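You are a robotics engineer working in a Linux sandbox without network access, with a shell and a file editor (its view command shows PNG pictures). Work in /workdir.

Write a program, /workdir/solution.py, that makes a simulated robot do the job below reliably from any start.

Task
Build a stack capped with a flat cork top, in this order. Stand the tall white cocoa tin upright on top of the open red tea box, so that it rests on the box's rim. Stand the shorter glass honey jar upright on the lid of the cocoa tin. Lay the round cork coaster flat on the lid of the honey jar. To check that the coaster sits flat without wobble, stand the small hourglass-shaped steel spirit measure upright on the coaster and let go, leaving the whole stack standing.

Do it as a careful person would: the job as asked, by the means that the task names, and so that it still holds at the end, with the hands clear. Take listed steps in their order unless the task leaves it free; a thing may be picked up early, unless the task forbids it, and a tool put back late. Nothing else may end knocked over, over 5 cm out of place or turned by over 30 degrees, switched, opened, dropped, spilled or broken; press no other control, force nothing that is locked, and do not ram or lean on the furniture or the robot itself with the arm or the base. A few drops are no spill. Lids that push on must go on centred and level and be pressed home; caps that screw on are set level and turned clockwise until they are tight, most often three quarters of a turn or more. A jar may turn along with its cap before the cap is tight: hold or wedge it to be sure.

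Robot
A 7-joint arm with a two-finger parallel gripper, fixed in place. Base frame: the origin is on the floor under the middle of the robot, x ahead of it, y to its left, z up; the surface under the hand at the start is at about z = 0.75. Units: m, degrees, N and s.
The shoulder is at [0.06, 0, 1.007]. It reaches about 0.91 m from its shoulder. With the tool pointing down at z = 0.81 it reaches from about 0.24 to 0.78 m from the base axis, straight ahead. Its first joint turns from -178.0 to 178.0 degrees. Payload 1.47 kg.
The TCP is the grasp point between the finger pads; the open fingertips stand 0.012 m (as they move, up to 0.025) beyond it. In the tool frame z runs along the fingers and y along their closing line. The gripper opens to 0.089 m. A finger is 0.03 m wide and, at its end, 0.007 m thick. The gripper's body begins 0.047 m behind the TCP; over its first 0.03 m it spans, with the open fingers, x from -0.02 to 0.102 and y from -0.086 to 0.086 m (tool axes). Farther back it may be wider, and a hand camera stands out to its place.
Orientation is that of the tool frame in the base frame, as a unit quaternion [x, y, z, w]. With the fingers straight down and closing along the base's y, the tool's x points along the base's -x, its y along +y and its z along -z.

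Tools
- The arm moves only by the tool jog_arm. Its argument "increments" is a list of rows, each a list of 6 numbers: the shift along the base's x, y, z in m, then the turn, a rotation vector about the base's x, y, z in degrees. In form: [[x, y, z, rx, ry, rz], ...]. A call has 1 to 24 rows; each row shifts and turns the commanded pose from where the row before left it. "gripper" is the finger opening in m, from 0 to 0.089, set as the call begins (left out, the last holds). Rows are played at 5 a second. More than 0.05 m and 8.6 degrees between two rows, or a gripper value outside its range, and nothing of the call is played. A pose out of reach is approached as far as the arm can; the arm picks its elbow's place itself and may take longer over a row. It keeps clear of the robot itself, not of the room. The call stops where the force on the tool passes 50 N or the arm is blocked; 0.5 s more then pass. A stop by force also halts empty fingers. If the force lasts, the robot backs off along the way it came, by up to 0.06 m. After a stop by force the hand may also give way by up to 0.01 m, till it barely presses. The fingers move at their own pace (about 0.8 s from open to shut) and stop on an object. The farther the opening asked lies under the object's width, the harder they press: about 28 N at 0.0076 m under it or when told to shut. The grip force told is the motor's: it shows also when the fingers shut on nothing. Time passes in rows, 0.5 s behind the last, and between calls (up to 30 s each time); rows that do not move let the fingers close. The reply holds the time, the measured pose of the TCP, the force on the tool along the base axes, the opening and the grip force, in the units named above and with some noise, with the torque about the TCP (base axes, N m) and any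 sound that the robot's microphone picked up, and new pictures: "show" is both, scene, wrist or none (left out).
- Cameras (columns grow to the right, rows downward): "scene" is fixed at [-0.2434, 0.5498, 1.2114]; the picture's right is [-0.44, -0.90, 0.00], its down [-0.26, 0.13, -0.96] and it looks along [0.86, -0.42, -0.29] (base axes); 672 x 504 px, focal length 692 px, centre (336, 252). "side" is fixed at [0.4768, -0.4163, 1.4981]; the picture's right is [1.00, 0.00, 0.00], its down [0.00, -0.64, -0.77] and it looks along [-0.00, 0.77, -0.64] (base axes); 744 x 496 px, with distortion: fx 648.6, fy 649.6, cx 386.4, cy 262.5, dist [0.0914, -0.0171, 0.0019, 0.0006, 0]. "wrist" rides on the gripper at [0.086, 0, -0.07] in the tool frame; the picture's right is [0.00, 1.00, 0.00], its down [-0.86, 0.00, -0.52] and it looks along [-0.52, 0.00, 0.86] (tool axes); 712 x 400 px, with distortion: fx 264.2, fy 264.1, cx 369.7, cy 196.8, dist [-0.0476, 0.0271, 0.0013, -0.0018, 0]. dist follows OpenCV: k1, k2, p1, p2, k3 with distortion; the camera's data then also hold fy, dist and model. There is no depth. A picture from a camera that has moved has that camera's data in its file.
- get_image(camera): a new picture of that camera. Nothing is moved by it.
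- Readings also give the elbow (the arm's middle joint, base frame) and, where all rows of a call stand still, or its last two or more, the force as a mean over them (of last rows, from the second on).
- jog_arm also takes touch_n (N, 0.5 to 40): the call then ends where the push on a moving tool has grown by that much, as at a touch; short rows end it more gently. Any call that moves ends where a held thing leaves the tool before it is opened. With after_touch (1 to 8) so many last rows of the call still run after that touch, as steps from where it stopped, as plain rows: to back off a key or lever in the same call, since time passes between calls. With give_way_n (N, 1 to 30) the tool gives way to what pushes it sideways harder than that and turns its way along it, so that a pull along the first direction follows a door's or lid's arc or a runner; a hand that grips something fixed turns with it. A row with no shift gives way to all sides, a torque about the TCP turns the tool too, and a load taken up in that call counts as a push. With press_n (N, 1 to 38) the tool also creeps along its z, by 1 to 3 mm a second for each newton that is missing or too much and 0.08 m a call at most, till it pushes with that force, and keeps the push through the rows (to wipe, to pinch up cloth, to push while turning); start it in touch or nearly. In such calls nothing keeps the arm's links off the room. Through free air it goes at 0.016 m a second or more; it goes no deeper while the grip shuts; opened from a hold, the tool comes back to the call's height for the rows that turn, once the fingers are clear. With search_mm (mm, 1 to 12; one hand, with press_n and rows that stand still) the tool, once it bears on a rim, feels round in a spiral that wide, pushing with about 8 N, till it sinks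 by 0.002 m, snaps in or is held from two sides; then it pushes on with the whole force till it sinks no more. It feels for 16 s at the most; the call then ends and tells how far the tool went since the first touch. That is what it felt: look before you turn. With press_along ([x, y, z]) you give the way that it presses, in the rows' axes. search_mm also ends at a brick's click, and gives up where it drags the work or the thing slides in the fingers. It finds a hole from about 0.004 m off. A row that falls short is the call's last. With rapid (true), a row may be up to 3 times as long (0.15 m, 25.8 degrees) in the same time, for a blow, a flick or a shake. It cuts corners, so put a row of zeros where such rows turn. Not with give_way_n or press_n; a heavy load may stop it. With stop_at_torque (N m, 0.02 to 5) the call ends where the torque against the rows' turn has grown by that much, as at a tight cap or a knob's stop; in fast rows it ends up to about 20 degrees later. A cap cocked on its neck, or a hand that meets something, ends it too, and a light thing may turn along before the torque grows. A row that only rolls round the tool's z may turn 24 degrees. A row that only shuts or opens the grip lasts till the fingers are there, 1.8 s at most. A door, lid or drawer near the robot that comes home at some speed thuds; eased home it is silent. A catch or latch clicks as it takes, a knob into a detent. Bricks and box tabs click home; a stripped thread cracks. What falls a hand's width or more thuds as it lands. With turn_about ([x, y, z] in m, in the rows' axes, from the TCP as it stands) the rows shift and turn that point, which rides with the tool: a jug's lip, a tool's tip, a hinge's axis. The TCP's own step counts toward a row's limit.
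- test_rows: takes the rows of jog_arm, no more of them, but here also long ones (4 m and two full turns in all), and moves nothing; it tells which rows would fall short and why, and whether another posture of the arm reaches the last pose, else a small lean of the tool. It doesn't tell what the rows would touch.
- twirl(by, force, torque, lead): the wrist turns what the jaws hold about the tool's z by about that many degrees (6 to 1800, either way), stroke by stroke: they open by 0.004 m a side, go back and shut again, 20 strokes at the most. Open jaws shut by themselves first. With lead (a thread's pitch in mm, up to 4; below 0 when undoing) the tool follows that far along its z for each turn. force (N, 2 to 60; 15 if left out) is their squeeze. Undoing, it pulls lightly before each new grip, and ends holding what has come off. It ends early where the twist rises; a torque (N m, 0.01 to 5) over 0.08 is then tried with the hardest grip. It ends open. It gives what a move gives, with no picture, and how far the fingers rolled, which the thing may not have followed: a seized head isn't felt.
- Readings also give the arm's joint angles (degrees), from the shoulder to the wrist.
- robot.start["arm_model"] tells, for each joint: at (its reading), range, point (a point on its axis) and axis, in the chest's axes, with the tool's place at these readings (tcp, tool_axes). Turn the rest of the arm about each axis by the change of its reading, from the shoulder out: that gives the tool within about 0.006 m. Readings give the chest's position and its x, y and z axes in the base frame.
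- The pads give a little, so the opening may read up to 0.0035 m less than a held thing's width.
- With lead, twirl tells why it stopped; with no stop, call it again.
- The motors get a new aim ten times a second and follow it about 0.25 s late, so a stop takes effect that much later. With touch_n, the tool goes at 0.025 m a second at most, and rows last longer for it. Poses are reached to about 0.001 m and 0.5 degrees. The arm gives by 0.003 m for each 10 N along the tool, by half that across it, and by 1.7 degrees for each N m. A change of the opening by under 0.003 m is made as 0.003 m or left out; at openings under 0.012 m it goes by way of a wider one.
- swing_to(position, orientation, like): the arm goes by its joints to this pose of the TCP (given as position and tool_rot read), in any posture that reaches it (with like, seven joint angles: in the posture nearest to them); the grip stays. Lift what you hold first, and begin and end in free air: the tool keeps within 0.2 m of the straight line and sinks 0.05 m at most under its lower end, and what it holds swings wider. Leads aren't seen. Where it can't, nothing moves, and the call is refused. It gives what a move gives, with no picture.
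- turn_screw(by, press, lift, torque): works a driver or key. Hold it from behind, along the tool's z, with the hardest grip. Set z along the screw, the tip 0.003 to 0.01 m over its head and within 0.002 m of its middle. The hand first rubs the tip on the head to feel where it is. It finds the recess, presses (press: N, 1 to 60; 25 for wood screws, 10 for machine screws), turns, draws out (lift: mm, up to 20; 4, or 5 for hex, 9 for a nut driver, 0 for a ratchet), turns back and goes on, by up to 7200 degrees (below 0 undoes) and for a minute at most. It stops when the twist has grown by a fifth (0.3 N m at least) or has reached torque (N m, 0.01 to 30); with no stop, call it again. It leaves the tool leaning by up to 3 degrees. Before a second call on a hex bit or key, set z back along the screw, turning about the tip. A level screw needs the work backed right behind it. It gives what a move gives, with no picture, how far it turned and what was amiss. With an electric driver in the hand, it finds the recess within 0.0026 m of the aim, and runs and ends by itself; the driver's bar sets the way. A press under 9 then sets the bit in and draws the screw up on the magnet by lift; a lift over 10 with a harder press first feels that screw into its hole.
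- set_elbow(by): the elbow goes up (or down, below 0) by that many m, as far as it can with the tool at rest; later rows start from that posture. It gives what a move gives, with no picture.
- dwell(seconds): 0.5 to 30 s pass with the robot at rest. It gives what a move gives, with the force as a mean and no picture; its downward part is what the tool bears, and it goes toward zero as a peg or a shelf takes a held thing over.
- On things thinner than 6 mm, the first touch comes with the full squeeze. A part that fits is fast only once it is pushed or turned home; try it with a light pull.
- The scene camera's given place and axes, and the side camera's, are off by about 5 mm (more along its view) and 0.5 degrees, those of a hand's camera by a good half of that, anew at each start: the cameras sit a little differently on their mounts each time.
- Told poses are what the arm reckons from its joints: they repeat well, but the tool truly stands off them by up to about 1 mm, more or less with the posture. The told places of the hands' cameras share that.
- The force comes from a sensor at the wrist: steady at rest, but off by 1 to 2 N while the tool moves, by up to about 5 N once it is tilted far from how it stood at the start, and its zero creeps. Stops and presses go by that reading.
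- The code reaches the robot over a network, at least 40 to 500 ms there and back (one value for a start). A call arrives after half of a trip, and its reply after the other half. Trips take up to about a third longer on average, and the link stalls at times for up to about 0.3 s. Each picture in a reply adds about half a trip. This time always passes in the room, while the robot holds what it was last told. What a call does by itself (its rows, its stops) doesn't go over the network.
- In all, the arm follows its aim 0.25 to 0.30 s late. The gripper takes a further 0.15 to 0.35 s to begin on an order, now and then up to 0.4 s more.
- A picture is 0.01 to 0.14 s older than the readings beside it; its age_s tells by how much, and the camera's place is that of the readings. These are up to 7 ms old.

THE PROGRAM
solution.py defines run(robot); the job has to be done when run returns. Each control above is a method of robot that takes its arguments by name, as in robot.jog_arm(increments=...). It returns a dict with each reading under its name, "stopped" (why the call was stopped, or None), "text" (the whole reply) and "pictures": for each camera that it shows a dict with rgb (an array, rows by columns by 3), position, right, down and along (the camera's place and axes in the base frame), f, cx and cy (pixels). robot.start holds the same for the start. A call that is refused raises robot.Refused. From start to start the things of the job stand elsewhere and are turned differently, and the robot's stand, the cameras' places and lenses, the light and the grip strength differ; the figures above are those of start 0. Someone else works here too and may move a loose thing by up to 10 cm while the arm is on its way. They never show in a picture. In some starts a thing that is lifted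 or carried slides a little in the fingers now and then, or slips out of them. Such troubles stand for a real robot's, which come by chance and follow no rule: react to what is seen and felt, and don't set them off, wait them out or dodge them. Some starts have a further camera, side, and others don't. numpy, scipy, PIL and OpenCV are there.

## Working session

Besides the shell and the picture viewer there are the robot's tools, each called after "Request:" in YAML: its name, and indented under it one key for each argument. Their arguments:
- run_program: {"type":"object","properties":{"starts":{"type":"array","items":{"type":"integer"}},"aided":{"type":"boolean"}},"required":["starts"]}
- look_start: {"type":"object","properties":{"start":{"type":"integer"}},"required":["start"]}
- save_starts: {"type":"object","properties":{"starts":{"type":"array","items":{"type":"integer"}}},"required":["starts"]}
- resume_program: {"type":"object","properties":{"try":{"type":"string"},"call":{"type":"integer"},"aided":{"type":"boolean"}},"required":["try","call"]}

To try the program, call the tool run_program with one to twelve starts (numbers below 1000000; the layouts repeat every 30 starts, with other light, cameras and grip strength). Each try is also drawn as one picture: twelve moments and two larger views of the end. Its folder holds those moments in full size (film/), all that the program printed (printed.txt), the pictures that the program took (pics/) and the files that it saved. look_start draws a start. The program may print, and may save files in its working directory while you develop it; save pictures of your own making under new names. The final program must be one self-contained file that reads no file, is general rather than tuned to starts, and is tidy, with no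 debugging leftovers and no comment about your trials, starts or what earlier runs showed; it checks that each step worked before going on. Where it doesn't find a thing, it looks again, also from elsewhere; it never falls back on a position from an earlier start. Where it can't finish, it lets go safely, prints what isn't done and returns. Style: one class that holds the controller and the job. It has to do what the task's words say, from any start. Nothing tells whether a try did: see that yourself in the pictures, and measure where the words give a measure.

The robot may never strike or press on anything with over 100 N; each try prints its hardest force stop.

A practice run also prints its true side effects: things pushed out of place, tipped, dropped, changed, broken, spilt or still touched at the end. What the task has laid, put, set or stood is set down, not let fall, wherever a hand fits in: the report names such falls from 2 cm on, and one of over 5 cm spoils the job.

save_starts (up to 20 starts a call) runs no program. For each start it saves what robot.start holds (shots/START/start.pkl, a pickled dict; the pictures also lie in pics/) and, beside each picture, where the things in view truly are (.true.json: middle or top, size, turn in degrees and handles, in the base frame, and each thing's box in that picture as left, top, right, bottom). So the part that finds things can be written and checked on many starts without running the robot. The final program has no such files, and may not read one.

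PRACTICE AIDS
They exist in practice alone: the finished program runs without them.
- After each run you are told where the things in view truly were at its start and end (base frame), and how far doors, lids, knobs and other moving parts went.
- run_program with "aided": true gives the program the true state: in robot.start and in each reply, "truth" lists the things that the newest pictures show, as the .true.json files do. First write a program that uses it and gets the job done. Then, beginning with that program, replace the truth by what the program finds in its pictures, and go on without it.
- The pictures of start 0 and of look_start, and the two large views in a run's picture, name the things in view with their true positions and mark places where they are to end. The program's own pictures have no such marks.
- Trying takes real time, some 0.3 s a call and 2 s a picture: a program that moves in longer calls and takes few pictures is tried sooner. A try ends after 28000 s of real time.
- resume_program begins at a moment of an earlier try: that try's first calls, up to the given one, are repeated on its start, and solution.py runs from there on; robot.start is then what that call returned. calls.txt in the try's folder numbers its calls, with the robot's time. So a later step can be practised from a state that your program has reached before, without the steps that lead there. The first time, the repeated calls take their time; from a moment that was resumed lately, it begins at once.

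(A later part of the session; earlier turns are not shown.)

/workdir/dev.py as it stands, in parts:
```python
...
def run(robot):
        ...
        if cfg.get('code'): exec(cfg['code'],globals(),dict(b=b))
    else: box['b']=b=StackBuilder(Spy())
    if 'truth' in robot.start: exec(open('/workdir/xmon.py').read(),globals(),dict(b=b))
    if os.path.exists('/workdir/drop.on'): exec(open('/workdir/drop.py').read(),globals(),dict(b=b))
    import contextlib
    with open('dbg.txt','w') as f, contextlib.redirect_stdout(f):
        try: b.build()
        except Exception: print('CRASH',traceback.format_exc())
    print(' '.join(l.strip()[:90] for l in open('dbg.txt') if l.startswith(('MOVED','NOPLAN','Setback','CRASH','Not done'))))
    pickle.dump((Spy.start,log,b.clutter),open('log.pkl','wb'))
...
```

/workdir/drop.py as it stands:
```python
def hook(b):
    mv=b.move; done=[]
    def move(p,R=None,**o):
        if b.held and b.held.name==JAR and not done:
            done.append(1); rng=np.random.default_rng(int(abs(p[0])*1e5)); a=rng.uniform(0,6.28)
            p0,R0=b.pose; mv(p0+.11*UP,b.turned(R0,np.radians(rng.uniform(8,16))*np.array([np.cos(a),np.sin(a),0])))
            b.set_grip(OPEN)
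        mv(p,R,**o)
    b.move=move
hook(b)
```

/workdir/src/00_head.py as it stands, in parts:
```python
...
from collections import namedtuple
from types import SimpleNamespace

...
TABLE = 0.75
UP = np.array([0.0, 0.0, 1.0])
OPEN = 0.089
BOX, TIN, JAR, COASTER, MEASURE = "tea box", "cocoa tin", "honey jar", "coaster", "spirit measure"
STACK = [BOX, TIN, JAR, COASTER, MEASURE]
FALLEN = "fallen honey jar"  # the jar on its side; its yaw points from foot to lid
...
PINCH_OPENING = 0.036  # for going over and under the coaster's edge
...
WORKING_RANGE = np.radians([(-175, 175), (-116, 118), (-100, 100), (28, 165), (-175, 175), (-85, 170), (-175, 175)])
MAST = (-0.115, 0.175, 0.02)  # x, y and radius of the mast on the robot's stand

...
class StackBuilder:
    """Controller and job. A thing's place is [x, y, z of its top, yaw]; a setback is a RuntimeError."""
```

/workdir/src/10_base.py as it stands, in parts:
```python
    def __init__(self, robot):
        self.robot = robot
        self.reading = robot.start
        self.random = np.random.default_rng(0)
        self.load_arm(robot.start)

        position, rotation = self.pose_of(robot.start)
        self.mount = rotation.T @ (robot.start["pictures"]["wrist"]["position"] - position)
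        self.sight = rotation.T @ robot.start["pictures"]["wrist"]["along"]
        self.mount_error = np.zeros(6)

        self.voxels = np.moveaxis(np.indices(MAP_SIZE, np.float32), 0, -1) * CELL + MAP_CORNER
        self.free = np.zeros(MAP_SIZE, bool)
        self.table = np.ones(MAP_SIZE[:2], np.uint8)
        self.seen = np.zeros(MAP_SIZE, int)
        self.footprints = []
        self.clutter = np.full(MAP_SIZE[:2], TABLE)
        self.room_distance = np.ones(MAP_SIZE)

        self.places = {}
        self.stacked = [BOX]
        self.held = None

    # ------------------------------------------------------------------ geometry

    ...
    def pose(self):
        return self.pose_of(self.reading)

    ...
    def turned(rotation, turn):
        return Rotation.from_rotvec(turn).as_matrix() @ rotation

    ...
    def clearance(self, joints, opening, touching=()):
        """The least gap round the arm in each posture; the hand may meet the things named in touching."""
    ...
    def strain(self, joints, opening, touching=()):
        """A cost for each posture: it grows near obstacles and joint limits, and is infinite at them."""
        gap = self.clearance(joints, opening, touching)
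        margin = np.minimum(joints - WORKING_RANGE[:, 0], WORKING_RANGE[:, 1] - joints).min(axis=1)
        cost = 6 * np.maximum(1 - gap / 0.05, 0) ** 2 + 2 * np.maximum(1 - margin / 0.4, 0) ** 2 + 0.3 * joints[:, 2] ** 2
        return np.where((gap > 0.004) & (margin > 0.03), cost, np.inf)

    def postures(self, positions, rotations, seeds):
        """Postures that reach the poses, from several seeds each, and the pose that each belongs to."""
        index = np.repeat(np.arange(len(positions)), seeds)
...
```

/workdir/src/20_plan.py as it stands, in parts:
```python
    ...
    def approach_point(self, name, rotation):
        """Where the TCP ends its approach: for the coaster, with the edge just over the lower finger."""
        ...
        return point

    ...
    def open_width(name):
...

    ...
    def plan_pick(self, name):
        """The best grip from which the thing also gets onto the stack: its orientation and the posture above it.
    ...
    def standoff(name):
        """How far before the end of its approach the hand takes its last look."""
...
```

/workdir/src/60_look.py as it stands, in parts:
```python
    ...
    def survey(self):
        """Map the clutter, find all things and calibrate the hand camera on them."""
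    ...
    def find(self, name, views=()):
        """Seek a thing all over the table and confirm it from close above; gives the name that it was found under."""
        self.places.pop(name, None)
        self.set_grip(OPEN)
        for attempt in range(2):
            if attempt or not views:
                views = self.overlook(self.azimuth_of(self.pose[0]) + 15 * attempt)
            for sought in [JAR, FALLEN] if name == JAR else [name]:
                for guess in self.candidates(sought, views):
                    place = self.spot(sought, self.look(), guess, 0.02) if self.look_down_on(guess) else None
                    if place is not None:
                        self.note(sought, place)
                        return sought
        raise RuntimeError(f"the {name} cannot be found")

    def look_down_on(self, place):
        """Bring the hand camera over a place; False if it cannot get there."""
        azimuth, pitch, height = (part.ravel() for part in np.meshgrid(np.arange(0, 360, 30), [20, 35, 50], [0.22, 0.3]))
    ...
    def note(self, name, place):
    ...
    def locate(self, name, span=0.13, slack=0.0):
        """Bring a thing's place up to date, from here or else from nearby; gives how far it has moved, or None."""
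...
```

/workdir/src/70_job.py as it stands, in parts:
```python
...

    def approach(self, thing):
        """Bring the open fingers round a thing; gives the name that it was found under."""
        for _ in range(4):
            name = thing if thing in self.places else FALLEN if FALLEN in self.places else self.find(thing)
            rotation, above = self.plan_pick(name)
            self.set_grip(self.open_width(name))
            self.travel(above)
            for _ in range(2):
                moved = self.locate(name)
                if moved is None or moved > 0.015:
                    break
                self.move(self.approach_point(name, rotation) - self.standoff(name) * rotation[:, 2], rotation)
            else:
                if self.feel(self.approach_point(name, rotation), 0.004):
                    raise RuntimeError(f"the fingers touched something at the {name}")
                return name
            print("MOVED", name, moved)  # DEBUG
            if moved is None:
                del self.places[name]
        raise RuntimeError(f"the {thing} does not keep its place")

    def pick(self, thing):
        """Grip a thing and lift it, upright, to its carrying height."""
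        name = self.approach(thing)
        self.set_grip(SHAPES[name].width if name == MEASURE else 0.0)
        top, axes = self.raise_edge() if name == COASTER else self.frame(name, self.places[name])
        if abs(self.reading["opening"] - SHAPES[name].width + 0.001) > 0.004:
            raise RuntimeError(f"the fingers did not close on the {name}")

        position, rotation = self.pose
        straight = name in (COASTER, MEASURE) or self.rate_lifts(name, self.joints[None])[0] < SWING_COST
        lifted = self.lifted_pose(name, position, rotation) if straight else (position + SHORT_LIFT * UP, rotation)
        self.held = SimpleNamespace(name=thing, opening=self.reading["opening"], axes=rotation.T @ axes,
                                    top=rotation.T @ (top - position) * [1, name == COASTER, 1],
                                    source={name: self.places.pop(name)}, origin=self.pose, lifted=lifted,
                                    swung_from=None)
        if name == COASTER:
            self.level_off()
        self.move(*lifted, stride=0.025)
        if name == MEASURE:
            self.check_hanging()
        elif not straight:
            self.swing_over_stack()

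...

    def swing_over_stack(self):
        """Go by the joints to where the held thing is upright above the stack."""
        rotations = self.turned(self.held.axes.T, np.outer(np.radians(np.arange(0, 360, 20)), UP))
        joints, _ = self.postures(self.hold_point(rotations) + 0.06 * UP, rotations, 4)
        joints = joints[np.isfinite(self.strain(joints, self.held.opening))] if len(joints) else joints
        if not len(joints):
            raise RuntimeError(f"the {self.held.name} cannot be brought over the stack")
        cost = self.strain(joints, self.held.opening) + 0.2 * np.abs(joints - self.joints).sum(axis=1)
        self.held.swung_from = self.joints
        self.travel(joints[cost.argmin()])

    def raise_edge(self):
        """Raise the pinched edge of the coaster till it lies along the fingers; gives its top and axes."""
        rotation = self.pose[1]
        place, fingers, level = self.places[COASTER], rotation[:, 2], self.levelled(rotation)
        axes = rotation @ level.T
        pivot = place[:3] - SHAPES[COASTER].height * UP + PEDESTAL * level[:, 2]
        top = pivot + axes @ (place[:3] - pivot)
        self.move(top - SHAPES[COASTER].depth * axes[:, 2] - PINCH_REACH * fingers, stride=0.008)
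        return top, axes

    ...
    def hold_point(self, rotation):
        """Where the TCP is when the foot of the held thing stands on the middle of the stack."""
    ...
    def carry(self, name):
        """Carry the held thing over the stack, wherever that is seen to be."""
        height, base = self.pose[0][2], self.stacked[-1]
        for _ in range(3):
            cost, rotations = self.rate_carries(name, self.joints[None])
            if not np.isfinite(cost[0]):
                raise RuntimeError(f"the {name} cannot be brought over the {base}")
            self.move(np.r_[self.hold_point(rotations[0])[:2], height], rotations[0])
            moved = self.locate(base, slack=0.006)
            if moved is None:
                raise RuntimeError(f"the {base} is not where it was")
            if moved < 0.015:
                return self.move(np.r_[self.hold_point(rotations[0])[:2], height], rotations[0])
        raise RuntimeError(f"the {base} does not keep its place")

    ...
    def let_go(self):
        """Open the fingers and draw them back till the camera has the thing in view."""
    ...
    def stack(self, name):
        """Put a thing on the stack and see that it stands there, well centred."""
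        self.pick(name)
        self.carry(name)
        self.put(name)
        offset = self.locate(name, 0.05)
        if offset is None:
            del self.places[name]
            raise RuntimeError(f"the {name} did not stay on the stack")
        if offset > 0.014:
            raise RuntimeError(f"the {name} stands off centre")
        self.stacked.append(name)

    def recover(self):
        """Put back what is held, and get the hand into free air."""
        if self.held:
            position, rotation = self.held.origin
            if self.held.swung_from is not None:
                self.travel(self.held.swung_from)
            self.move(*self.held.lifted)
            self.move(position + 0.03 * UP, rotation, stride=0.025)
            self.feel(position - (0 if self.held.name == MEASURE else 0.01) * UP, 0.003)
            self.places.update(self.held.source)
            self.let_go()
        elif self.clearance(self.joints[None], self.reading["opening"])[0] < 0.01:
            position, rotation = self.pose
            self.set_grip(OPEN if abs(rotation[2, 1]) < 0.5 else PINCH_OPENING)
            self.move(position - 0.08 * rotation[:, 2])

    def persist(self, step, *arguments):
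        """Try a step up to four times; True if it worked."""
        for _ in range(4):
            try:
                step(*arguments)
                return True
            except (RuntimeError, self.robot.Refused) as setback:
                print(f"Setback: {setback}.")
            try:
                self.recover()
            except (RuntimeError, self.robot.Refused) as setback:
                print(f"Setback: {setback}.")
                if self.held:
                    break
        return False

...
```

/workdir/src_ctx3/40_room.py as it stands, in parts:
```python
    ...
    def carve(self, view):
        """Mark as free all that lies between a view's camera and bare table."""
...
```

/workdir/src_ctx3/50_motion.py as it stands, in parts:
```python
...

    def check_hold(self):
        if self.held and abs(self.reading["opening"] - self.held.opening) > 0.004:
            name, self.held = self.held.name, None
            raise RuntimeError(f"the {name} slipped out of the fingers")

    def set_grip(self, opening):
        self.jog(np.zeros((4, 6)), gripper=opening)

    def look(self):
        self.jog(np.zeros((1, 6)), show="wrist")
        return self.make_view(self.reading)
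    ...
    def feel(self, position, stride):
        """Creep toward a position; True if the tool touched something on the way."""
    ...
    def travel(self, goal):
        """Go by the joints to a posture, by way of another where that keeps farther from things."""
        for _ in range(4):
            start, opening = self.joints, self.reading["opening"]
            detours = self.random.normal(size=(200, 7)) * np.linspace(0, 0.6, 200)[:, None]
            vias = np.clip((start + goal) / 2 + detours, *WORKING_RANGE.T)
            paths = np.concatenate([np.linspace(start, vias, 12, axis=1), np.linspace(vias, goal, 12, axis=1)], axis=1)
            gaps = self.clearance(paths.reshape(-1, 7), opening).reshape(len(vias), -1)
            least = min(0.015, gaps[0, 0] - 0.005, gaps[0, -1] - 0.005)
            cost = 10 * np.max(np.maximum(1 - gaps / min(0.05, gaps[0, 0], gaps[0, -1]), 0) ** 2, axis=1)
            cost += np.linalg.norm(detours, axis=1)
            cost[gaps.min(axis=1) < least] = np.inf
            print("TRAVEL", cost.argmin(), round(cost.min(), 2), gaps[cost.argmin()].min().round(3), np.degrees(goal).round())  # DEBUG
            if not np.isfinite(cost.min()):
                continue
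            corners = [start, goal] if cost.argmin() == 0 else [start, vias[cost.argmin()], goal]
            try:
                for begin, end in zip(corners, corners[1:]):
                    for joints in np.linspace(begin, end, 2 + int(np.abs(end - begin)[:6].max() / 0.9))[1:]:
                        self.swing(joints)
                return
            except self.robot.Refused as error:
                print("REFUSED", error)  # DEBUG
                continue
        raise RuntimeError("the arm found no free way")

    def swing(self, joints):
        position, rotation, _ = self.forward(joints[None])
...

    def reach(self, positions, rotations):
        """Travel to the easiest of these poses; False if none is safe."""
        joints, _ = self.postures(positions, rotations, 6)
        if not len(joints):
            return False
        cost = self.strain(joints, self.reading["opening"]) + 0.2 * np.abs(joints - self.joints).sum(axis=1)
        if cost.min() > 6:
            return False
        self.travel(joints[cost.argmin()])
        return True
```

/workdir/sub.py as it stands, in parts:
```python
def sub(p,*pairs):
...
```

Request:
run_program:
  starts: [45,52,55,56,57,59,60,61]

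```text
start 45: the program ran to its end; ended at 304 s after 165 calls; force stops 0; side effects: honey tipped; picture: runs/028_start45/film.png
truly, at the start (base frame, m): cocoa tin middle [0.446, 0.1, 0.813], turned 39.0 degrees; tea box middle [0.541, 0.257, 0.789], turned -121.0 degrees; honey jar middle [0.663, 0.318, 0.798], turned 37.0 degrees; lid middle [0.446, 0.1, 0.87], turned 39.0 degrees; coaster middle [0.551, 0.439, 0.815], turned -45.0 degrees; lid middle [0.663, 0.318, 0.842], turned 37.0 degrees; spirit measure middle [0.387, 0.295, 0.794], turned -80.0 degrees
truly, at the end (base frame, m): cocoa tin middle [0.543, 0.258, 0.891], turned 40.0 degrees; tea box middle [0.541, 0.257, 0.789], turned -121.0 degrees; honey jar middle [0.713, 0.239, 0.785], turned 57.0 degrees; lid middle [0.543, 0.258, 0.948], turned 40.0 degrees; coaster middle [0.551, 0.439, 0.815], turned -45.0 degrees; lid middle [0.75, 0.215, 0.785], turned 57.0 degrees; spirit measure middle [0.387, 0.295, 0.794], turned -80.0 degrees; green ice cream ball middle [0.827, 0.207, 0.779], turned -5.0 degrees; green ice cream ball middle [0.853, 0.234, 0.779], turned -45.0 degrees; blue ice cream ball middle [0.836, 0.172, 0.779], turned 35.0 degrees; green ice cream ball middle [0.845, 0.216, 0.767], turned 115.0 degrees; small bowl middle [0.863, 0.198, 0.773], turned -45.0 degrees; green ice cream ball middle [0.863, 0.198, 0.767], turned -45.0 degrees; blue ice cream ball middle [0.889, 0.224, 0.779], turned -85.0 degrees; blue ice cream ball middle [0.886, 0.204, 0.767], turned 35.0 degrees; green ice cream ball middle [0.879, 0.18, 0.767], turned -5.0 degrees
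truly, parts that move: dial turns from 0 (shut) to 355 (open) degrees: 0 at the start, 0 to 0 on the way, 0 at the end
Setback: the honey jar slipped out of the fingers. Setback: the cocoa tin is not where it was. Setback: the cocoa tin is not where it was. Setback: the cocoa tin is not where it was. Not done: stacking the honey jar, the coaster, the spirit measure.

start 52: the program ran to its end; ended at 314 s after 157 calls; force stops 0; side effects: mug is still touched; picture: runs/028_start52/film.png
truly, at the start (base frame, m): cocoa tin middle [0.629, -0.028, 0.813], turned -55.0 degrees; tea box middle [0.484, 0.249, 0.789], turned -175.0 degrees; honey jar middle [0.663, 0.245, 0.798], turned -53.0 degrees; lid middle [0.629, -0.028, 0.87], turned -55.0 degrees; coaster middle [0.551, 0.439, 0.815], turned -45.0 degrees; lid middle [0.663, 0.245, 0.842], turned -53.0 degrees; spirit measure middle [0.465, 0.501, 0.794], turned -145.0 degrees
truly, at the end (base frame, m): cocoa tin middle [0.484, 0.249, 0.891], turned -56.0 degrees; tea box middle [0.484, 0.249, 0.789], turned -175.0 degrees; honey jar middle [0.477, 0.255, 1.005], turned -35.0 degrees; lid middle [0.484, 0.249, 0.948], turned -56.0 degrees; coaster middle [0.477, 0.256, 1.059], turned -85.0 degrees; lid middle [0.477, 0.255, 1.049], turned -35.0 degrees; spirit measure middle [0.465, 0.501, 0.794], turned -145.0 degrees; mug middle [0.335, 0.609, 0.798], turned 160.0 degrees; opened yoghurt bottle middle [0.505, 0.647, 0.799], turned 125.0 degrees; dial middle [0.551, 0.439, 0.798], turned to 0.0 degrees (shut 0.0, open 355.0); kitchen timer middle [0.551, 0.439, 0.767], turned -45.0 degrees; crumpled foil lid middle [0.579, 0.625, 0.753], turned 7.0 degrees; round glass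 middle [0.41, 0.736, 0.796], turned -45.0 degrees; tall glass middle [0.275, 0.7, 0.825], turned -45.0 degrees; paper straw middle [0.207, 0.783, 0.858], turned 31.0 degrees; pint glass middle [0.182, 0.764, 0.825], turned -45.0 degrees
truly, parts that move: dial turns from 0 (shut) to 355 (open) degrees: 0 at the start, 0 to 0 on the way, 0 at the end; syrup pump slides from 0 (shut) to 13 (open) mm: -0 at the start, -0 to -0 on the way, -0 at the end
Setback: the honey jar slipped out of the fingers. NOPLAN 0.3 NOPLAN 0.3 Setback: the arm fell short of its aim. NOPLAN 0.3 Setback: the arm fell short of its aim. NOPLAN 0.3 Setback: the arm fell short of its aim. NOPLAN 0.3 Setback: the arm fell short of its aim. Not done: stacking the spirit measure.

start 55: the program ran to its end; ended at 185 s after 105 calls; force stops 0; side effects: honey tipped; honey was dropped, not set down; picture: runs/028_start55/film.png
truly, at the start (base frame, m): cocoa tin middle [0.325, 0.076, 0.813], turned 48.0 degrees; tea box middle [0.321, 0.386, 0.789], turned -119.0 degrees; honey jar middle [0.764, 0.213, 0.798], turned -54.0 degrees; lid middle [0.325, 0.076, 0.87], turned 48.0 degrees; coaster middle [0.55, 0.52, 0.815], turned -90.0 degrees; lid middle [0.764, 0.213, 0.842], turned -54.0 degrees; spirit measure middle [0.411, 0.521, 0.794], turned -51.0 degrees; dial middle [0.55, 0.52, 0.798], turned to 0.0 degrees (shut 0.0, open 355.0)
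truly, at the end (base frame, m): cocoa tin middle [0.323, 0.387, 0.891], turned 48.0 degrees; tea box middle [0.321, 0.386, 0.789], turned -119.0 degrees; honey jar middle [0.843, 0.254, 0.785], turned -33.0 degrees; lid middle [0.323, 0.387, 0.948], turned 48.0 degrees; coaster middle [0.55, 0.52, 0.815], turned -90.0 degrees; lid middle [0.868, 0.291, 0.785], turned -33.0 degrees; spirit measure middle [0.411, 0.521, 0.794], turned -51.0 degrees; squeezed yoghurt bottle middle [0.882, 0.161, 0.769], turned 170.0 degrees; round glass middle [0.802, 0.391, 0.796], turned -90.0 degrees; lump of yoghurt slush middle [0.803, 0.389, 0.794], turned -91.0 degrees; crumpled foil lid middle [0.771, 0.139, 0.754], turned -88.0 degrees; foil lid of the dark blue yoghurt bottle middle [0.859, 0.452, 0.846]; blue ice cream ball middle [0.637, 0.129, 0.779], turned -130.0 degrees; green ice cream ball middle [0.618, 0.162, 0.779], turned -90.0 degrees; dark blue yoghurt bottle middle [0.856, 0.452, 0.799], turned 99.0 degrees; green ice cream ball middle [0.621, 0.142, 0.767], turned 30.0 degrees
truly, parts that move: dial turns from 0 (shut) to 355 (open) degrees: 0 at the start, 0 to 0 on the way, 0 at the end
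Setback: the arm found no free way. Setback: the honey jar slipped out of the fingers. NOPLAN 0.3 NOPLAN 0.11 NOPLAN 0.05 Setback: no grip brings the fallen honey jar onto the stack. NOPLAN 0.3 NOPLAN 0.11 NOPLAN 0.05 Setback: no grip brings the fallen honey jar onto the stack. NOPLAN 0.3 NOPLAN 0.11 NOPLAN 0.05 Setback: no grip brings the fallen honey jar onto the stack. Not done: stacking the honey jar, the coaster, the spirit measure.

start 56: the program ran to its end; ended at 163 s after 79 calls; force stops 0; side effects: honey tipped; honey was dropped, not set down; picture: runs/028_start56/film.png
truly, at the start (base frame, m): cocoa tin middle [0.643, 0.029, 0.813], turned 48.0 degrees; tea box middle [0.353, 0.342, 0.789], turned -52.0 degrees; honey jar middle [0.677, 0.41, 0.798], turned -112.0 degrees; lid middle [0.643, 0.029, 0.87], turned 48.0 degrees; coaster middle [0.587, 0.474, 0.815], turned -45.0 degrees; lid middle [0.677, 0.41, 0.842], turned -112.0 degrees; spirit measure middle [0.473, 0.514, 0.794], turned 111.0 degrees
truly, at the end (base frame, m): cocoa tin middle [0.353, 0.344, 0.891], turned 48.0 degrees; tea box middle [0.353, 0.342, 0.789], turned -52.0 degrees; honey jar middle [0.763, 0.375, 0.785], turned -140.0 degrees; lid middle [0.353, 0.344, 0.948], turned 48.0 degrees; coaster middle [0.587, 0.474, 0.815], turned -45.0 degrees; lid middle [0.792, 0.341, 0.785], turned -140.0 degrees; spirit measure middle [0.473, 0.514, 0.794], turned 111.0 degrees; dial middle [0.587, 0.474, 0.798], turned to 0.0 degrees (shut 0.0, open 355.0); kitchen timer middle [0.587, 0.474, 0.767], turned -45.0 degrees; green ice cream ball middle [0.862, 0.243, 0.779], turned -5.0 degrees; green ice cream ball middle [0.888, 0.269, 0.779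], turned -45.0 degrees; green ice cream ball middle [0.88, 0.251, 0.767], turned 115.0 degrees; round glass middle [0.856, 0.561, 0.796], turned -45.0 degrees; lump of yoghurt slush middle [0.858, 0.561, 0.794], turned -46.0 degrees; blue ice cream ball middle [0.872, 0.208, 0.779], turned 35.0 degrees; blue ice cream ball middle [0.876, 0.228, 0.767], turned 155.0 degrees
truly, parts that move: dial turns from 0 (shut) to 355 (open) degrees: 0 at the start, 0 to 0 on the way, 0 at the end; window handle turns from 0 (shut) to 90 (open) degrees: 0 at the start, 0 to 0 on the way, 0 at the end
Setback: the honey jar slipped out of the fingers. NOPLAN 0.3 NOPLAN 0.11 NOPLAN 0.05 Setback: no grip brings the fallen honey jar onto the stack. NOPLAN 0.3 NOPLAN 0.11 NOPLAN 0.05 Setback: no grip brings the fallen honey jar onto the stack. NOPLAN 0.3 NOPLAN 0.11 NOPLAN 0.05 Setback: no grip brings the fallen honey jar onto the stack. Not done: stacking the honey jar, the coaster, the spirit measure.

start 57: the program ran to its end; ended at 279 s after 152 calls; force stops 0; side effects: none; picture: runs/028_start57/film.png
truly, at the start (base frame, m): cocoa tin middle [0.651, -0.021, 0.813], turned -46.0 degrees; tea box middle [0.411, 0.274, 0.789], turned -25.0 degrees; honey jar middle [0.527, 0.121, 0.798], turned 145.0 degrees; lid middle [0.651, -0.021, 0.87], turned -46.0 degrees; coaster middle [0.516, 0.474, 0.815], turned -45.0 degrees; lid middle [0.527, 0.121, 0.842], turned 145.0 degrees; spirit measure middle [0.246, 0.364, 0.794], turned -40.0 degrees
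truly, at the end (base frame, m): cocoa tin middle [0.41, 0.276, 0.891], turned -46.0 degrees; tea box middle [0.411, 0.274, 0.789], turned -25.0 degrees; honey jar middle [0.412, 0.276, 1.005], turned 152.0 degrees; lid middle [0.41, 0.276, 0.948], turned -46.0 degrees; coaster middle [0.417, 0.274, 1.059], turned -45.0 degrees; lid middle [0.412, 0.276, 1.049], turned 152.0 degrees; spirit measure middle [0.413, 0.281, 1.106], turned -46.0 degrees; dial middle [0.516, 0.474, 0.798], turned to 0.0 degrees (shut 0.0, open 355.0)
truly, parts that move: dial turns from 0 (shut) to 355 (open) degrees: 0 at the start, 0 to 0 on the way, 0 at the end; syrup pump slides from 0 (shut) to 13 (open) mm: -0 at the start, -0 to -0 on the way, -0 at the end
Setback: the honey jar slipped out of the fingers.

start 59: the program ran to its end; ended at 161 s after 88 calls; force stops 0; side effects: honey tipped; long spoon was pushed out of place; honey was dropped, not set down; picture: runs/028_start59/film.png
truly, at the start (base frame, m): cocoa tin middle [0.599, 0.097, 0.813], turned -81.0 degrees; tea box middle [0.443, 0.153, 0.789], turned 18.0 degrees; honey jar middle [0.613, 0.253, 0.798], turned 137.0 degrees; lid middle [0.599, 0.097, 0.87], turned -81.0 degrees; coaster middle [0.481, 0.509, 0.815], turned -45.0 degrees; lid middle [0.613, 0.253, 0.842], turned 137.0 degrees; spirit measure middle [0.155, 0.6, 0.794], turned 165.0 degrees; dial middle [0.481, 0.509, 0.798], turned to 0.0 degrees (shut 0.0, open 355.0); kitchen timer middle [0.481, 0.509, 0.767], turned -45.0 degrees
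truly, at the end (base frame, m): cocoa tin middle [0.442, 0.153, 0.891], turned -81.0 degrees; tea box middle [0.443, 0.153, 0.789], turned 18.0 degrees; honey jar middle [0.703, 0.224, 0.785], turned 60.0 degrees; lid middle [0.442, 0.153, 0.948], turned -81.0 degrees; coaster middle [0.481, 0.509, 0.815], turned -45.0 degrees; lid middle [0.742, 0.202, 0.785], turned 60.0 degrees; spirit measure middle [0.155, 0.6, 0.794], turned 165.0 degrees; blue ice cream ball middle [0.766, 0.244, 0.779], turned 34.0 degrees; green ice cream ball middle [0.757, 0.279, 0.779], turned -6.0 degrees; blue ice cream ball middle [0.77, 0.264, 0.767], turned 155.0 degrees; green ice cream ball middle [0.787, 0.245, 0.767], turned -165.0 degrees; green ice cream ball middle [0.783, 0.306, 0.779], turned -45.0 degrees; green ice cream ball middle [0.775, 0.287, 0.767], turned 115.0 degrees; small bowl middle [0.792, 0.27, 0.773], turned -45.0 degrees; green ice cream ball middle [0.793, 0.27, 0.767], turned -45.0 degrees; green ice cream ball middle [0.809, 0.251, 0.767], turned -5.0 degrees
truly, parts that move: dial turns from 0 (shut) to 355 (open) degrees: 0 at the start, 0 to 0 on the way, 0 at the end; window handle turns from 0 (shut) to 90 (open) degrees: 0 at the start, 0 to 0 on the way, 0 at the end
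Setback: the honey jar slipped out of the fingers. NOPLAN 0.3 NOPLAN 0.11 NOPLAN 0.05 Setback: no grip brings the fallen honey jar onto the stack. NOPLAN 0.3 NOPLAN 0.11 NOPLAN 0.05 Setback: no grip brings the fallen honey jar onto the stack. NOPLAN 0.3 NOPLAN 0.11 NOPLAN 0.05 Setback: no grip brings the fallen honey jar onto the stack. Not done: stacking the honey jar, the coaster, the spirit measure.

start 60: the program ran to its end; ended at 155 s after 93 calls; force stops 0; side effects: honey tipped; honey was dropped, not set down; picture: runs/028_start60/film.png
truly, at the start (base frame, m): cocoa tin middle [0.549, 0.065, 0.813], turned 96.0 degrees; tea box middle [0.525, 0.235, 0.789], turned 8.0 degrees; honey jar middle [0.725, 0.469, 0.798], turned 70.0 degrees; lid middle [0.549, 0.065, 0.87], turned 96.0 degrees; coaster middle [0.516, 0.474, 0.815], turned -45.0 degrees; lid middle [0.725, 0.469, 0.842], turned 70.0 degrees; spirit measure middle [0.401, 0.364, 0.794], turned -80.0 degrees
truly, at the end (base frame, m): cocoa tin middle [0.523, 0.236, 0.891], turned 96.0 degrees; tea box middle [0.525, 0.235, 0.789], turned 8.0 degrees; honey jar middle [0.617, 0.451, 0.785], turned 146.0 degrees; lid middle [0.523, 0.236, 0.948], turned 96.0 degrees; coaster middle [0.515, 0.474, 0.815], turned -45.0 degrees; lid middle [0.592, 0.414, 0.785], turned 146.0 degrees; spirit measure middle [0.401, 0.364, 0.794], turned -80.0 degrees; dial middle [0.516, 0.474, 0.798], turned to 0.0 degrees (shut 0.0, open 355.0); kitchen timer middle [0.516, 0.474, 0.767], turned -45.0 degrees; foil lid of the white yoghurt bottle middle [0.72, 0.664, 0.846]; round glass middle [0.785, 0.561, 0.796], turned -45.0 degrees; lump of yoghurt slush middle [0.787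, 0.561, 0.794], turned -46.0 degrees; foil lid of the dark blue yoghurt bottle middle [0.782, 0.645, 0.846]; white yoghurt bottle middle [0.719, 0.661, 0.799], turned 155.0 degrees; dark blue yoghurt bottle middle [0.78, 0.642, 0.799], turned 144.0 degrees; foil lid of the frosted yoghurt bottle middle [0.77, 0.699, 0.846]
truly, parts that move: dial turns from 0 (shut) to 355 (open) degrees: 0 at the start, 0 to 0 on the way, 0 at the end; syrup pump slides from 0 (shut) to 13 (open) mm: -0 at the start, -0 to -0 on the way, -0 at the end
Setback: the honey jar slipped out of the fingers. NOPLAN 0.3 NOPLAN 0.11 NOPLAN 0.05 Setback: no grip brings the fallen honey jar onto the stack. NOPLAN 0.3 NOPLAN 0.11 NOPLAN 0.05 Setback: no grip brings the fallen honey jar onto the stack. NOPLAN 0.3 NOPLAN 0.11 NOPLAN 0.05 Setback: no grip brings the fallen honey jar onto the stack. Not done: stacking the honey jar, the coaster, the spirit measure.

start 61: the program ran to its end; ended at 246 s after 136 calls; force stops 0; side effects: honey tipped; honey was dropped, not set down; picture: runs/028_start61/film.png
truly, at the start (base frame, m): cocoa tin middle [0.401, -0.404, 0.813], turned 10.0 degrees; tea box middle [0.393, -0.209, 0.789], turned 90.0 degrees; honey jar middle [0.688, -0.081, 0.798], turned 176.0 degrees; lid middle [0.401, -0.404, 0.87], turned 10.0 degrees; coaster middle [0.55, 0.12, 0.815], turned -90.0 degrees; lid middle [0.688, -0.081, 0.842], turned 176.0 degrees; spirit measure middle [0.479, -0.009, 0.794], turned 170.0 degrees; dial middle [0.55, 0.12, 0.798], turned to 0.0 degrees (shut 0.0, open 355.0); kitchen timer middle [0.55, 0.12, 0.767], turned -90.0 degrees; mug middle [0.52, 0.395, 0.797], turned 110.0 degrees
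truly, at the end (base frame, m): cocoa tin middle [0.393, -0.209, 0.891], turned 10.0 degrees; tea box middle [0.393, -0.209, 0.789], turned 90.0 degrees; honey jar middle [0.61, -0.173, 0.785], turned 96.0 degrees; lid middle [0.393, -0.209, 0.948], turned 10.0 degrees; coaster middle [0.55, 0.12, 0.815], turned -90.0 degrees; lid middle [0.565, -0.178, 0.785], turned 96.0 degrees; spirit measure middle [0.479, -0.009, 0.794], turned 170.0 degrees; green ice cream ball middle [0.618, -0.238, 0.779], turned -90.0 degrees; green ice cream ball middle [0.581, -0.238, 0.779], turned -50.0 degrees; blue ice cream ball middle [0.637, -0.271, 0.779], turned -130.0 degrees; green ice cream ball middle [0.6, -0.245, 0.767], turned 70.0 degrees; blue ice cream ball middle [0.563, -0.27, 0.779], turned -10.0 degrees; green ice cream ball middle [0.621, -0.258, 0.767], turned 30.0 degrees; small bowl middle [0.6, -0.27, 0.773], turned -90.0 degrees; blue ice cream ball middle [0.58, -0.258, 0.767], turned 110.0 degrees; green ice cream ball middle [0.6, -0.27, 0.767], turned -90.0 degrees
truly, parts that move: dial turns from 0 (shut) to 355 (open) degrees: 0 at the start, 0 to 0 on the way, 0 at the end; syrup pump slides from 0 (shut) to 13 (open) mm: -0 at the start, -0 to -0 on the way, -0 at the end; window handle turns from 0 (shut) to 90 (open) degrees: 0 at the start, 0 to 0 on the way, 0 at the end
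Setback: the honey jar slipped out of the fingers. Setback: the arm found no free way. NOPLAN 0.3 NOPLAN 0.11 NOPLAN 0.05 Setback: no grip brings the fallen honey jar onto the stack. NOPLAN 0.3 NOPLAN 0.11 NOPLAN 0.05 Setback: no grip brings the fallen honey jar onto the stack. Not done: stacking the honey jar, the coaster, the spirit measure.
```

```bash
cd /workdir && python3 - <<'E'
from sub import sub
sub('10_base.py',("""        self.held = None
""","""        self.held = None
        self.barred = []
"""),("""        self.reading = robot.start
""","""        self.setbacks = (RuntimeError, robot.Refused)
        self.reading = robot.start
"""))
sub('00_head.py',("MAST = (-0.115, 0.175, 0.02)","MAST = (-0.115, 0.175, 0.03)"),("from types import","from contextlib import suppress\nfrom types import"))
sub('10_base.py',("""        cost = 6 * np.maximum(1 - gap / 0.05, 0) ** 2 + 2 * np.maximum(1 - margin / 0.4, 0) ** 2 + 0.3 * joints[:, 2] ** 2
""","""        cost = 6 * np.maximum(1 - gap / 0.05, 0) ** 2 + 2 * np.maximum(1 - margin / 0.4, 0) ** 2
        cost += 0.3 * joints[:, 2] ** 2
        for posture in self.barred:
            cost[np.abs(joints - posture).max(axis=1) < 0.2] = np.inf
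"""))
s=open('src/50_motion.py').read()
a=s.index('    def check_hold'); e=s.index('    def set_grip')
s=s[:a]+'''    def check_hold(self):
        held, opening = self.held, self.reading["opening"]
        if held and opening < 0.5 * held.opening:
            self.held = None
            raise RuntimeError(f"the {held.name} slipped out of the fingers")
        if held and abs(opening - held.opening) > 0.004:
            held.opening = opening
            raise RuntimeError(f"the {held.name} shifted in the fingers")

'''+s[e:]
a=s.index('    def reach(')
s=s[:a]+'''    def reach(self, positions, rotations):
        """Travel to the easiest of these poses; False if none can be reached safely."""
        joints, _ = self.postures(positions, rotations, 6)
        for _ in range(3 if len(joints) else 0):
            cost = self.strain(joints, self.reading["opening"]) + 0.2 * np.abs(joints - self.joints).sum(axis=1)
            if cost.min() < 6 and self.travel(joints[cost.argmin()]):
                return True
        return False
'''
open('src/50_motion.py','w').write(s)
sub('50_motion.py',('''by way of another where that keeps farther from things."""
        for _ in range(4):''','''by way of another where that keeps farther from things.

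        False if there is no way; the posture is then barred from later plans.
        """
        refusals = 0
        for _ in range(5):'''),
("""            cost[gaps.min(axis=1) < least] = np.inf
""","""            cost[gaps.min(axis=1) < least] = np.inf
            cost[:40 * refusals] = np.inf
"""),("""                return
            except self.robot.Refused as error:
                print("REFUSED", error)  # DEBUG
                continue
        raise RuntimeError("the arm found no free way")
""","""                return True
            except self.robot.Refused:
                print("REFUSED")  # DEBUG
                refusals += 1
        self.barred.append(goal)
        print("BARRED")  # DEBUG
        return False
"""))
s=open('src/70_job.py').read()
a=s.index('    def approach(self'); e=s.index('    def pick(self')
s=s[:a]+'''    def approach(self, thing):
        """Bring the open fingers round a thing; gives the name that it was found under."""
        for _ in range(6):
            name = thing if thing in self.places else FALLEN if FALLEN in self.places else self.find(thing)
            # The fallen jar is judged from above only: on its way in, the camera sees it end on.
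            if name == FALLEN and self.look_down_on(self.places[name]) and not self.keeps_place(name, 0.005):
                continue
            rotation, above = self.plan_pick(name)
            self.set_grip(self.open_width(name))
            if not self.travel(above):
                continue
            for _ in range(2):
                if name != FALLEN and not self.keeps_place(name, 0.015):
                    break
                self.move(self.approach_point(name, rotation) - self.standoff(name) * rotation[:, 2], rotation)
            else:
                if self.feel(self.approach_point(name, rotation), 0.004):
                    raise RuntimeError(f"the fingers touched something at the {name}")
                return name
        raise RuntimeError(f"the hand did not get to the {thing}")

    def keeps_place(self, name, tolerance):
        """Look whether a thing is still where it was; its place is brought up to date, or forgotten."""
        moved = self.locate(name)
        print("MOVED" * bool(moved is None or moved > tolerance), name, moved)  # DEBUG
        if moved is None:
            del self.places[name]
        return moved is not None and moved < tolerance

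'''+s[e:]
a=s.index('    def swing_over_stack'); e=s.index('    def raise_edge')
s=s[:a]+'''    def swing_over_stack(self):
        """Go by the joints to where the held thing is upright above the stack."""
        rotations = self.turned(self.held.axes.T, np.outer(np.radians(np.arange(0, 360, 20)), UP))
        self.held.swung_from = self.joints
        if not self.reach(self.hold_point(rotations) + 0.06 * UP, rotations):
            raise RuntimeError(f"the {self.held.name} cannot be brought over the stack")

'''+s[e:]
a=s.index('    def recover(self')
s=s[:a]+'''    def put_back(self):
        """Set the held thing down where it came from."""
        held = self.held
        if held.swung_from is not None and not self.travel(held.swung_from):
            raise RuntimeError(f"the {held.name} cannot be brought back")
        held.swung_from, (position, rotation) = None, held.origin
        self.move(*held.lifted)
        self.move(position + 0.05 * UP, rotation, stride=0.025)
        self.feel(position - (0 if held.name == MEASURE else 0.01) * UP, 0.003)
        self.places.update(held.source)
        self.let_go()

    def inspect_stack(self):
        """Look at the top of the stack; what is no longer there has to be found and stacked again."""
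        self.set_grip(OPEN)
        while self.look_down_on(self.places[self.stacked[-1]]) and self.locate(self.stacked[-1]) is None:
            if len(self.stacked) == 1:
                del self.places[BOX]
                return
            del self.places[self.stacked.pop()]

    def recover(self):
        """Empty the hand and get it into free air."""
        if self.held:
            self.put_back()
        elif self.clearance(self.joints[None], self.reading["opening"])[0] < 0.01:
            position, rotation = self.pose
            self.set_grip(OPEN if abs(rotation[2, 1]) < 0.5 else PINCH_OPENING)
            self.move(position - 0.08 * rotation[:, 2])

    def give_up(self):
        """Leave nothing in the hand: a thing that can't be put back is set down straight below."""
        try:
            self.recover()
        except self.setbacks:
            if self.held and self.feel(np.r_[self.pose[0][:2], TABLE], 0.004):
                self.let_go()

    def build(self):
        """Do the job; after a setback, take stock and go on from there."""
        for attempt in range(10):
            try:
                if attempt:
                    self.recover()
                if not self.places:
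                    self.survey()
                elif attempt and BOX in self.places:
                    self.inspect_stack()
                if BOX not in self.places:
                    self.find(BOX)
                for name in STACK[len(self.stacked):]:
                    self.stack(name)
                print("The stack stands.")
                return
            except self.setbacks as setback:
                print(f"Setback: {setback}.")
        print("Not done: stacking the " + ", the ".join(STACK[len(self.stacked):]) + ".")
        with suppress(*self.setbacks):
            self.give_up()


def run(robot):
    StackBuilder(robot).build()
'''
open('src/70_job.py','w').write(s)
sub('70_job.py',("""            moved = self.locate(base, slack=0.006)
""","""            if FALLEN in self.held.source:  # held like this, the jar hides the stack, which has just been inspected
                return
            moved = self.locate(base, slack=0.006)
"""),("""                return self.move(np.r_[self.hold_point(rotations[0])[:2], height], rotations[0])
""","""                self.move(np.r_[self.hold_point(rotations[0])[:2], height], rotations[0])
                return
"""),("if offset > 0.014:","if offset > (0.02 if name == COASTER else 0.014):"))
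sub('60_look.py',("""            if place is not None:
                self.note(name, place)
                self.carve(view)
""","""            if place is not None:
                if name in self.stacked and np.linalg.norm(place[:2] - before[:2]) > 0.015:
                    for below in self.stacked[:-1]:
                        self.note(below, self.places[below] + (place - before) * [1, 1, 0, 0])
                self.note(name, place)
                self.carve(view)
"""))
s=open('dev.py').read().replace("('MOVED','NOPLAN',","('MOVED','BARRED','NOPLAN',"); open('dev.py','w').write(s)
s=open('drop.py').read().replace("b.set_grip(OPEN)","b.robot.jog_arm(increments=[[0]*6]*3,gripper=OPEN); b.set_grip(0.0)"); open('drop.py','w').write(s)
E
python3 dev.py; ./show.sh 028_start52 "NOPLAN" "Setback" | head -20; grep -A12 "NOPLAN" runs/028_start52/dbg.txt | grep -E "swing|jog_a [0-9]+ \{\}" | sed 's/ T \[.*//' | head -8 | cut -c1-150
```

```text
NOPLAN 0.3
PLAN coaster cost 4.00 3.69 0 64 0 [  49.   26.    1.  123. -134.   39.   65.]
  #115 4 {'gripper': 0.036} t 231.7 [0.5413, 0.1794, 1.0302] F [4.0, -2.4, -0.1] o 0.036  
  #116 swing 0 {} t 233.5 [0.5294, 0.1238, 1.1044] F [1.2, -1.3, -0.2] o 0.036  
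  #117 swing 0 {} t 235.2 [0.5113, 0.0253, 1.3031] F [-1.1, 1.7, 0.0] o 0.036  
  #118 swing 0 {} t 236.8 [0.3457, -0.0508, 1.5707] F [-1.6, 2.8, 0.3] o 0.036  
  #119 swing 0 {} t 238.4 [0.5647, 0.1693, 1.3702] F [-1.7, 4.5, 0.3] o 0.036  
  #120 swing 0 {} t 239.9 [0.4624, 0.4072, 0.9827] F [-1.0, 4.1, -0.2] o 0.036  
  #121 1 {'show': 'wrist'} t 240.9 [0.4624, 0.4071, 0.9831] F [-0.8, 4.1, -0.1] o 0.036  
SPOT coaster [-0.2 -0.  -0.   0. ] 64 1.0 
  #122 8 {} t 243.6 [0.4625, 0.4073, 0.8423] F [-1.2, 4.3, -0.2] o 0.036  
  #123 1 {'show': 'wrist'} t 244.6 [0.4626, 0.407, 0.8426] F [-1.2, 4.2, -0.3] o 0.036  
SPOT coaster [ 1.9 -0.5  0.1  0. ] 59 0.85 
  #124 2 {} t 246.1 [0.4644, 0.4063, 0.8424] F [-1.1, 4.2, -0.3] o 0.036  
  #125 10 {'touch_n': 3} t 248.9 [0.4981, 0.4183, 0.8254] F [-1.2, 4.2, 0.0] o 0.036  
  #126 4 {'gripper': 0.0} t 251.1 [0.4985, 0.4189, 0.8282] F [-1.6, 3.5, 3.3] o 0.01  
  #127 6 {} t 253.1 [0.5054, 0.4206, 0.8465] F [-0.9, 4.8, 0.4] o 0.006  
  #128 6 {} t 255.9 [0.5057, 0.4202, 0.871] F [-0.8, 4.9, -0.2] o 0.006  
  #129 20 {} t 260.6 [0.5058, 0.4203, 1.1725] F [-0.6, 4.5, -0.1] o 0.006  
  #130 9 {} t 263.4 [0.4189, 0.2761, 1.1725] F [-1.3, 4.2, 0.2] o 0.006  
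  #116 swing 0 {} t 233.5 [0.5294, 0.1238, 1.1044] [ -1  17   6  75  21 106 -90] F [1.2, -1.3, -0.2]
  #117 swing 0 {} t 235.2 [0.5113, 0.0253, 1.3031] [  4 -10   6  78 -15  91 -54] F [-1.1, 1.7, 0.0]
  #118 swing 0 {} t 236.8 [0.3457, -0.0508, 1.5707] [  8 -36   8  83 -50  75 -20] F [-1.6, 2.8, 0.3]
  #119 swing 0 {} t 238.4 [0.5647, 0.1693, 1.3702] [ 31 -18   3 107 -82  52  10] F [-1.7, 4.5, 0.3]
  #120 swing 0 {} t 239.9 [0.4624, 0.4072, 0.9827] [  45    1    6  130 -112   30   39] F [-1.0, 4.1, -0.2]
  #122 jog_a 8 {} t 243.6 [0.4625, 0.4073, 0.8423] [  50   19    3  130 -130   41   63] F [-1.2, 4.3, -0.2]
  #142 swing 0 {} t 288.2 [0.3982, 0.4249, 1.0493] [ 62  12  15 112 -78  85  78] F [-1.8, 3.9, 0.2]
  #143 swing 0 {} t 290.3 [0.4021, 0.519, 0.8833] [ 68  38   9  93 -73  76 129] F [-1.8, 3.7, 0.0]
```

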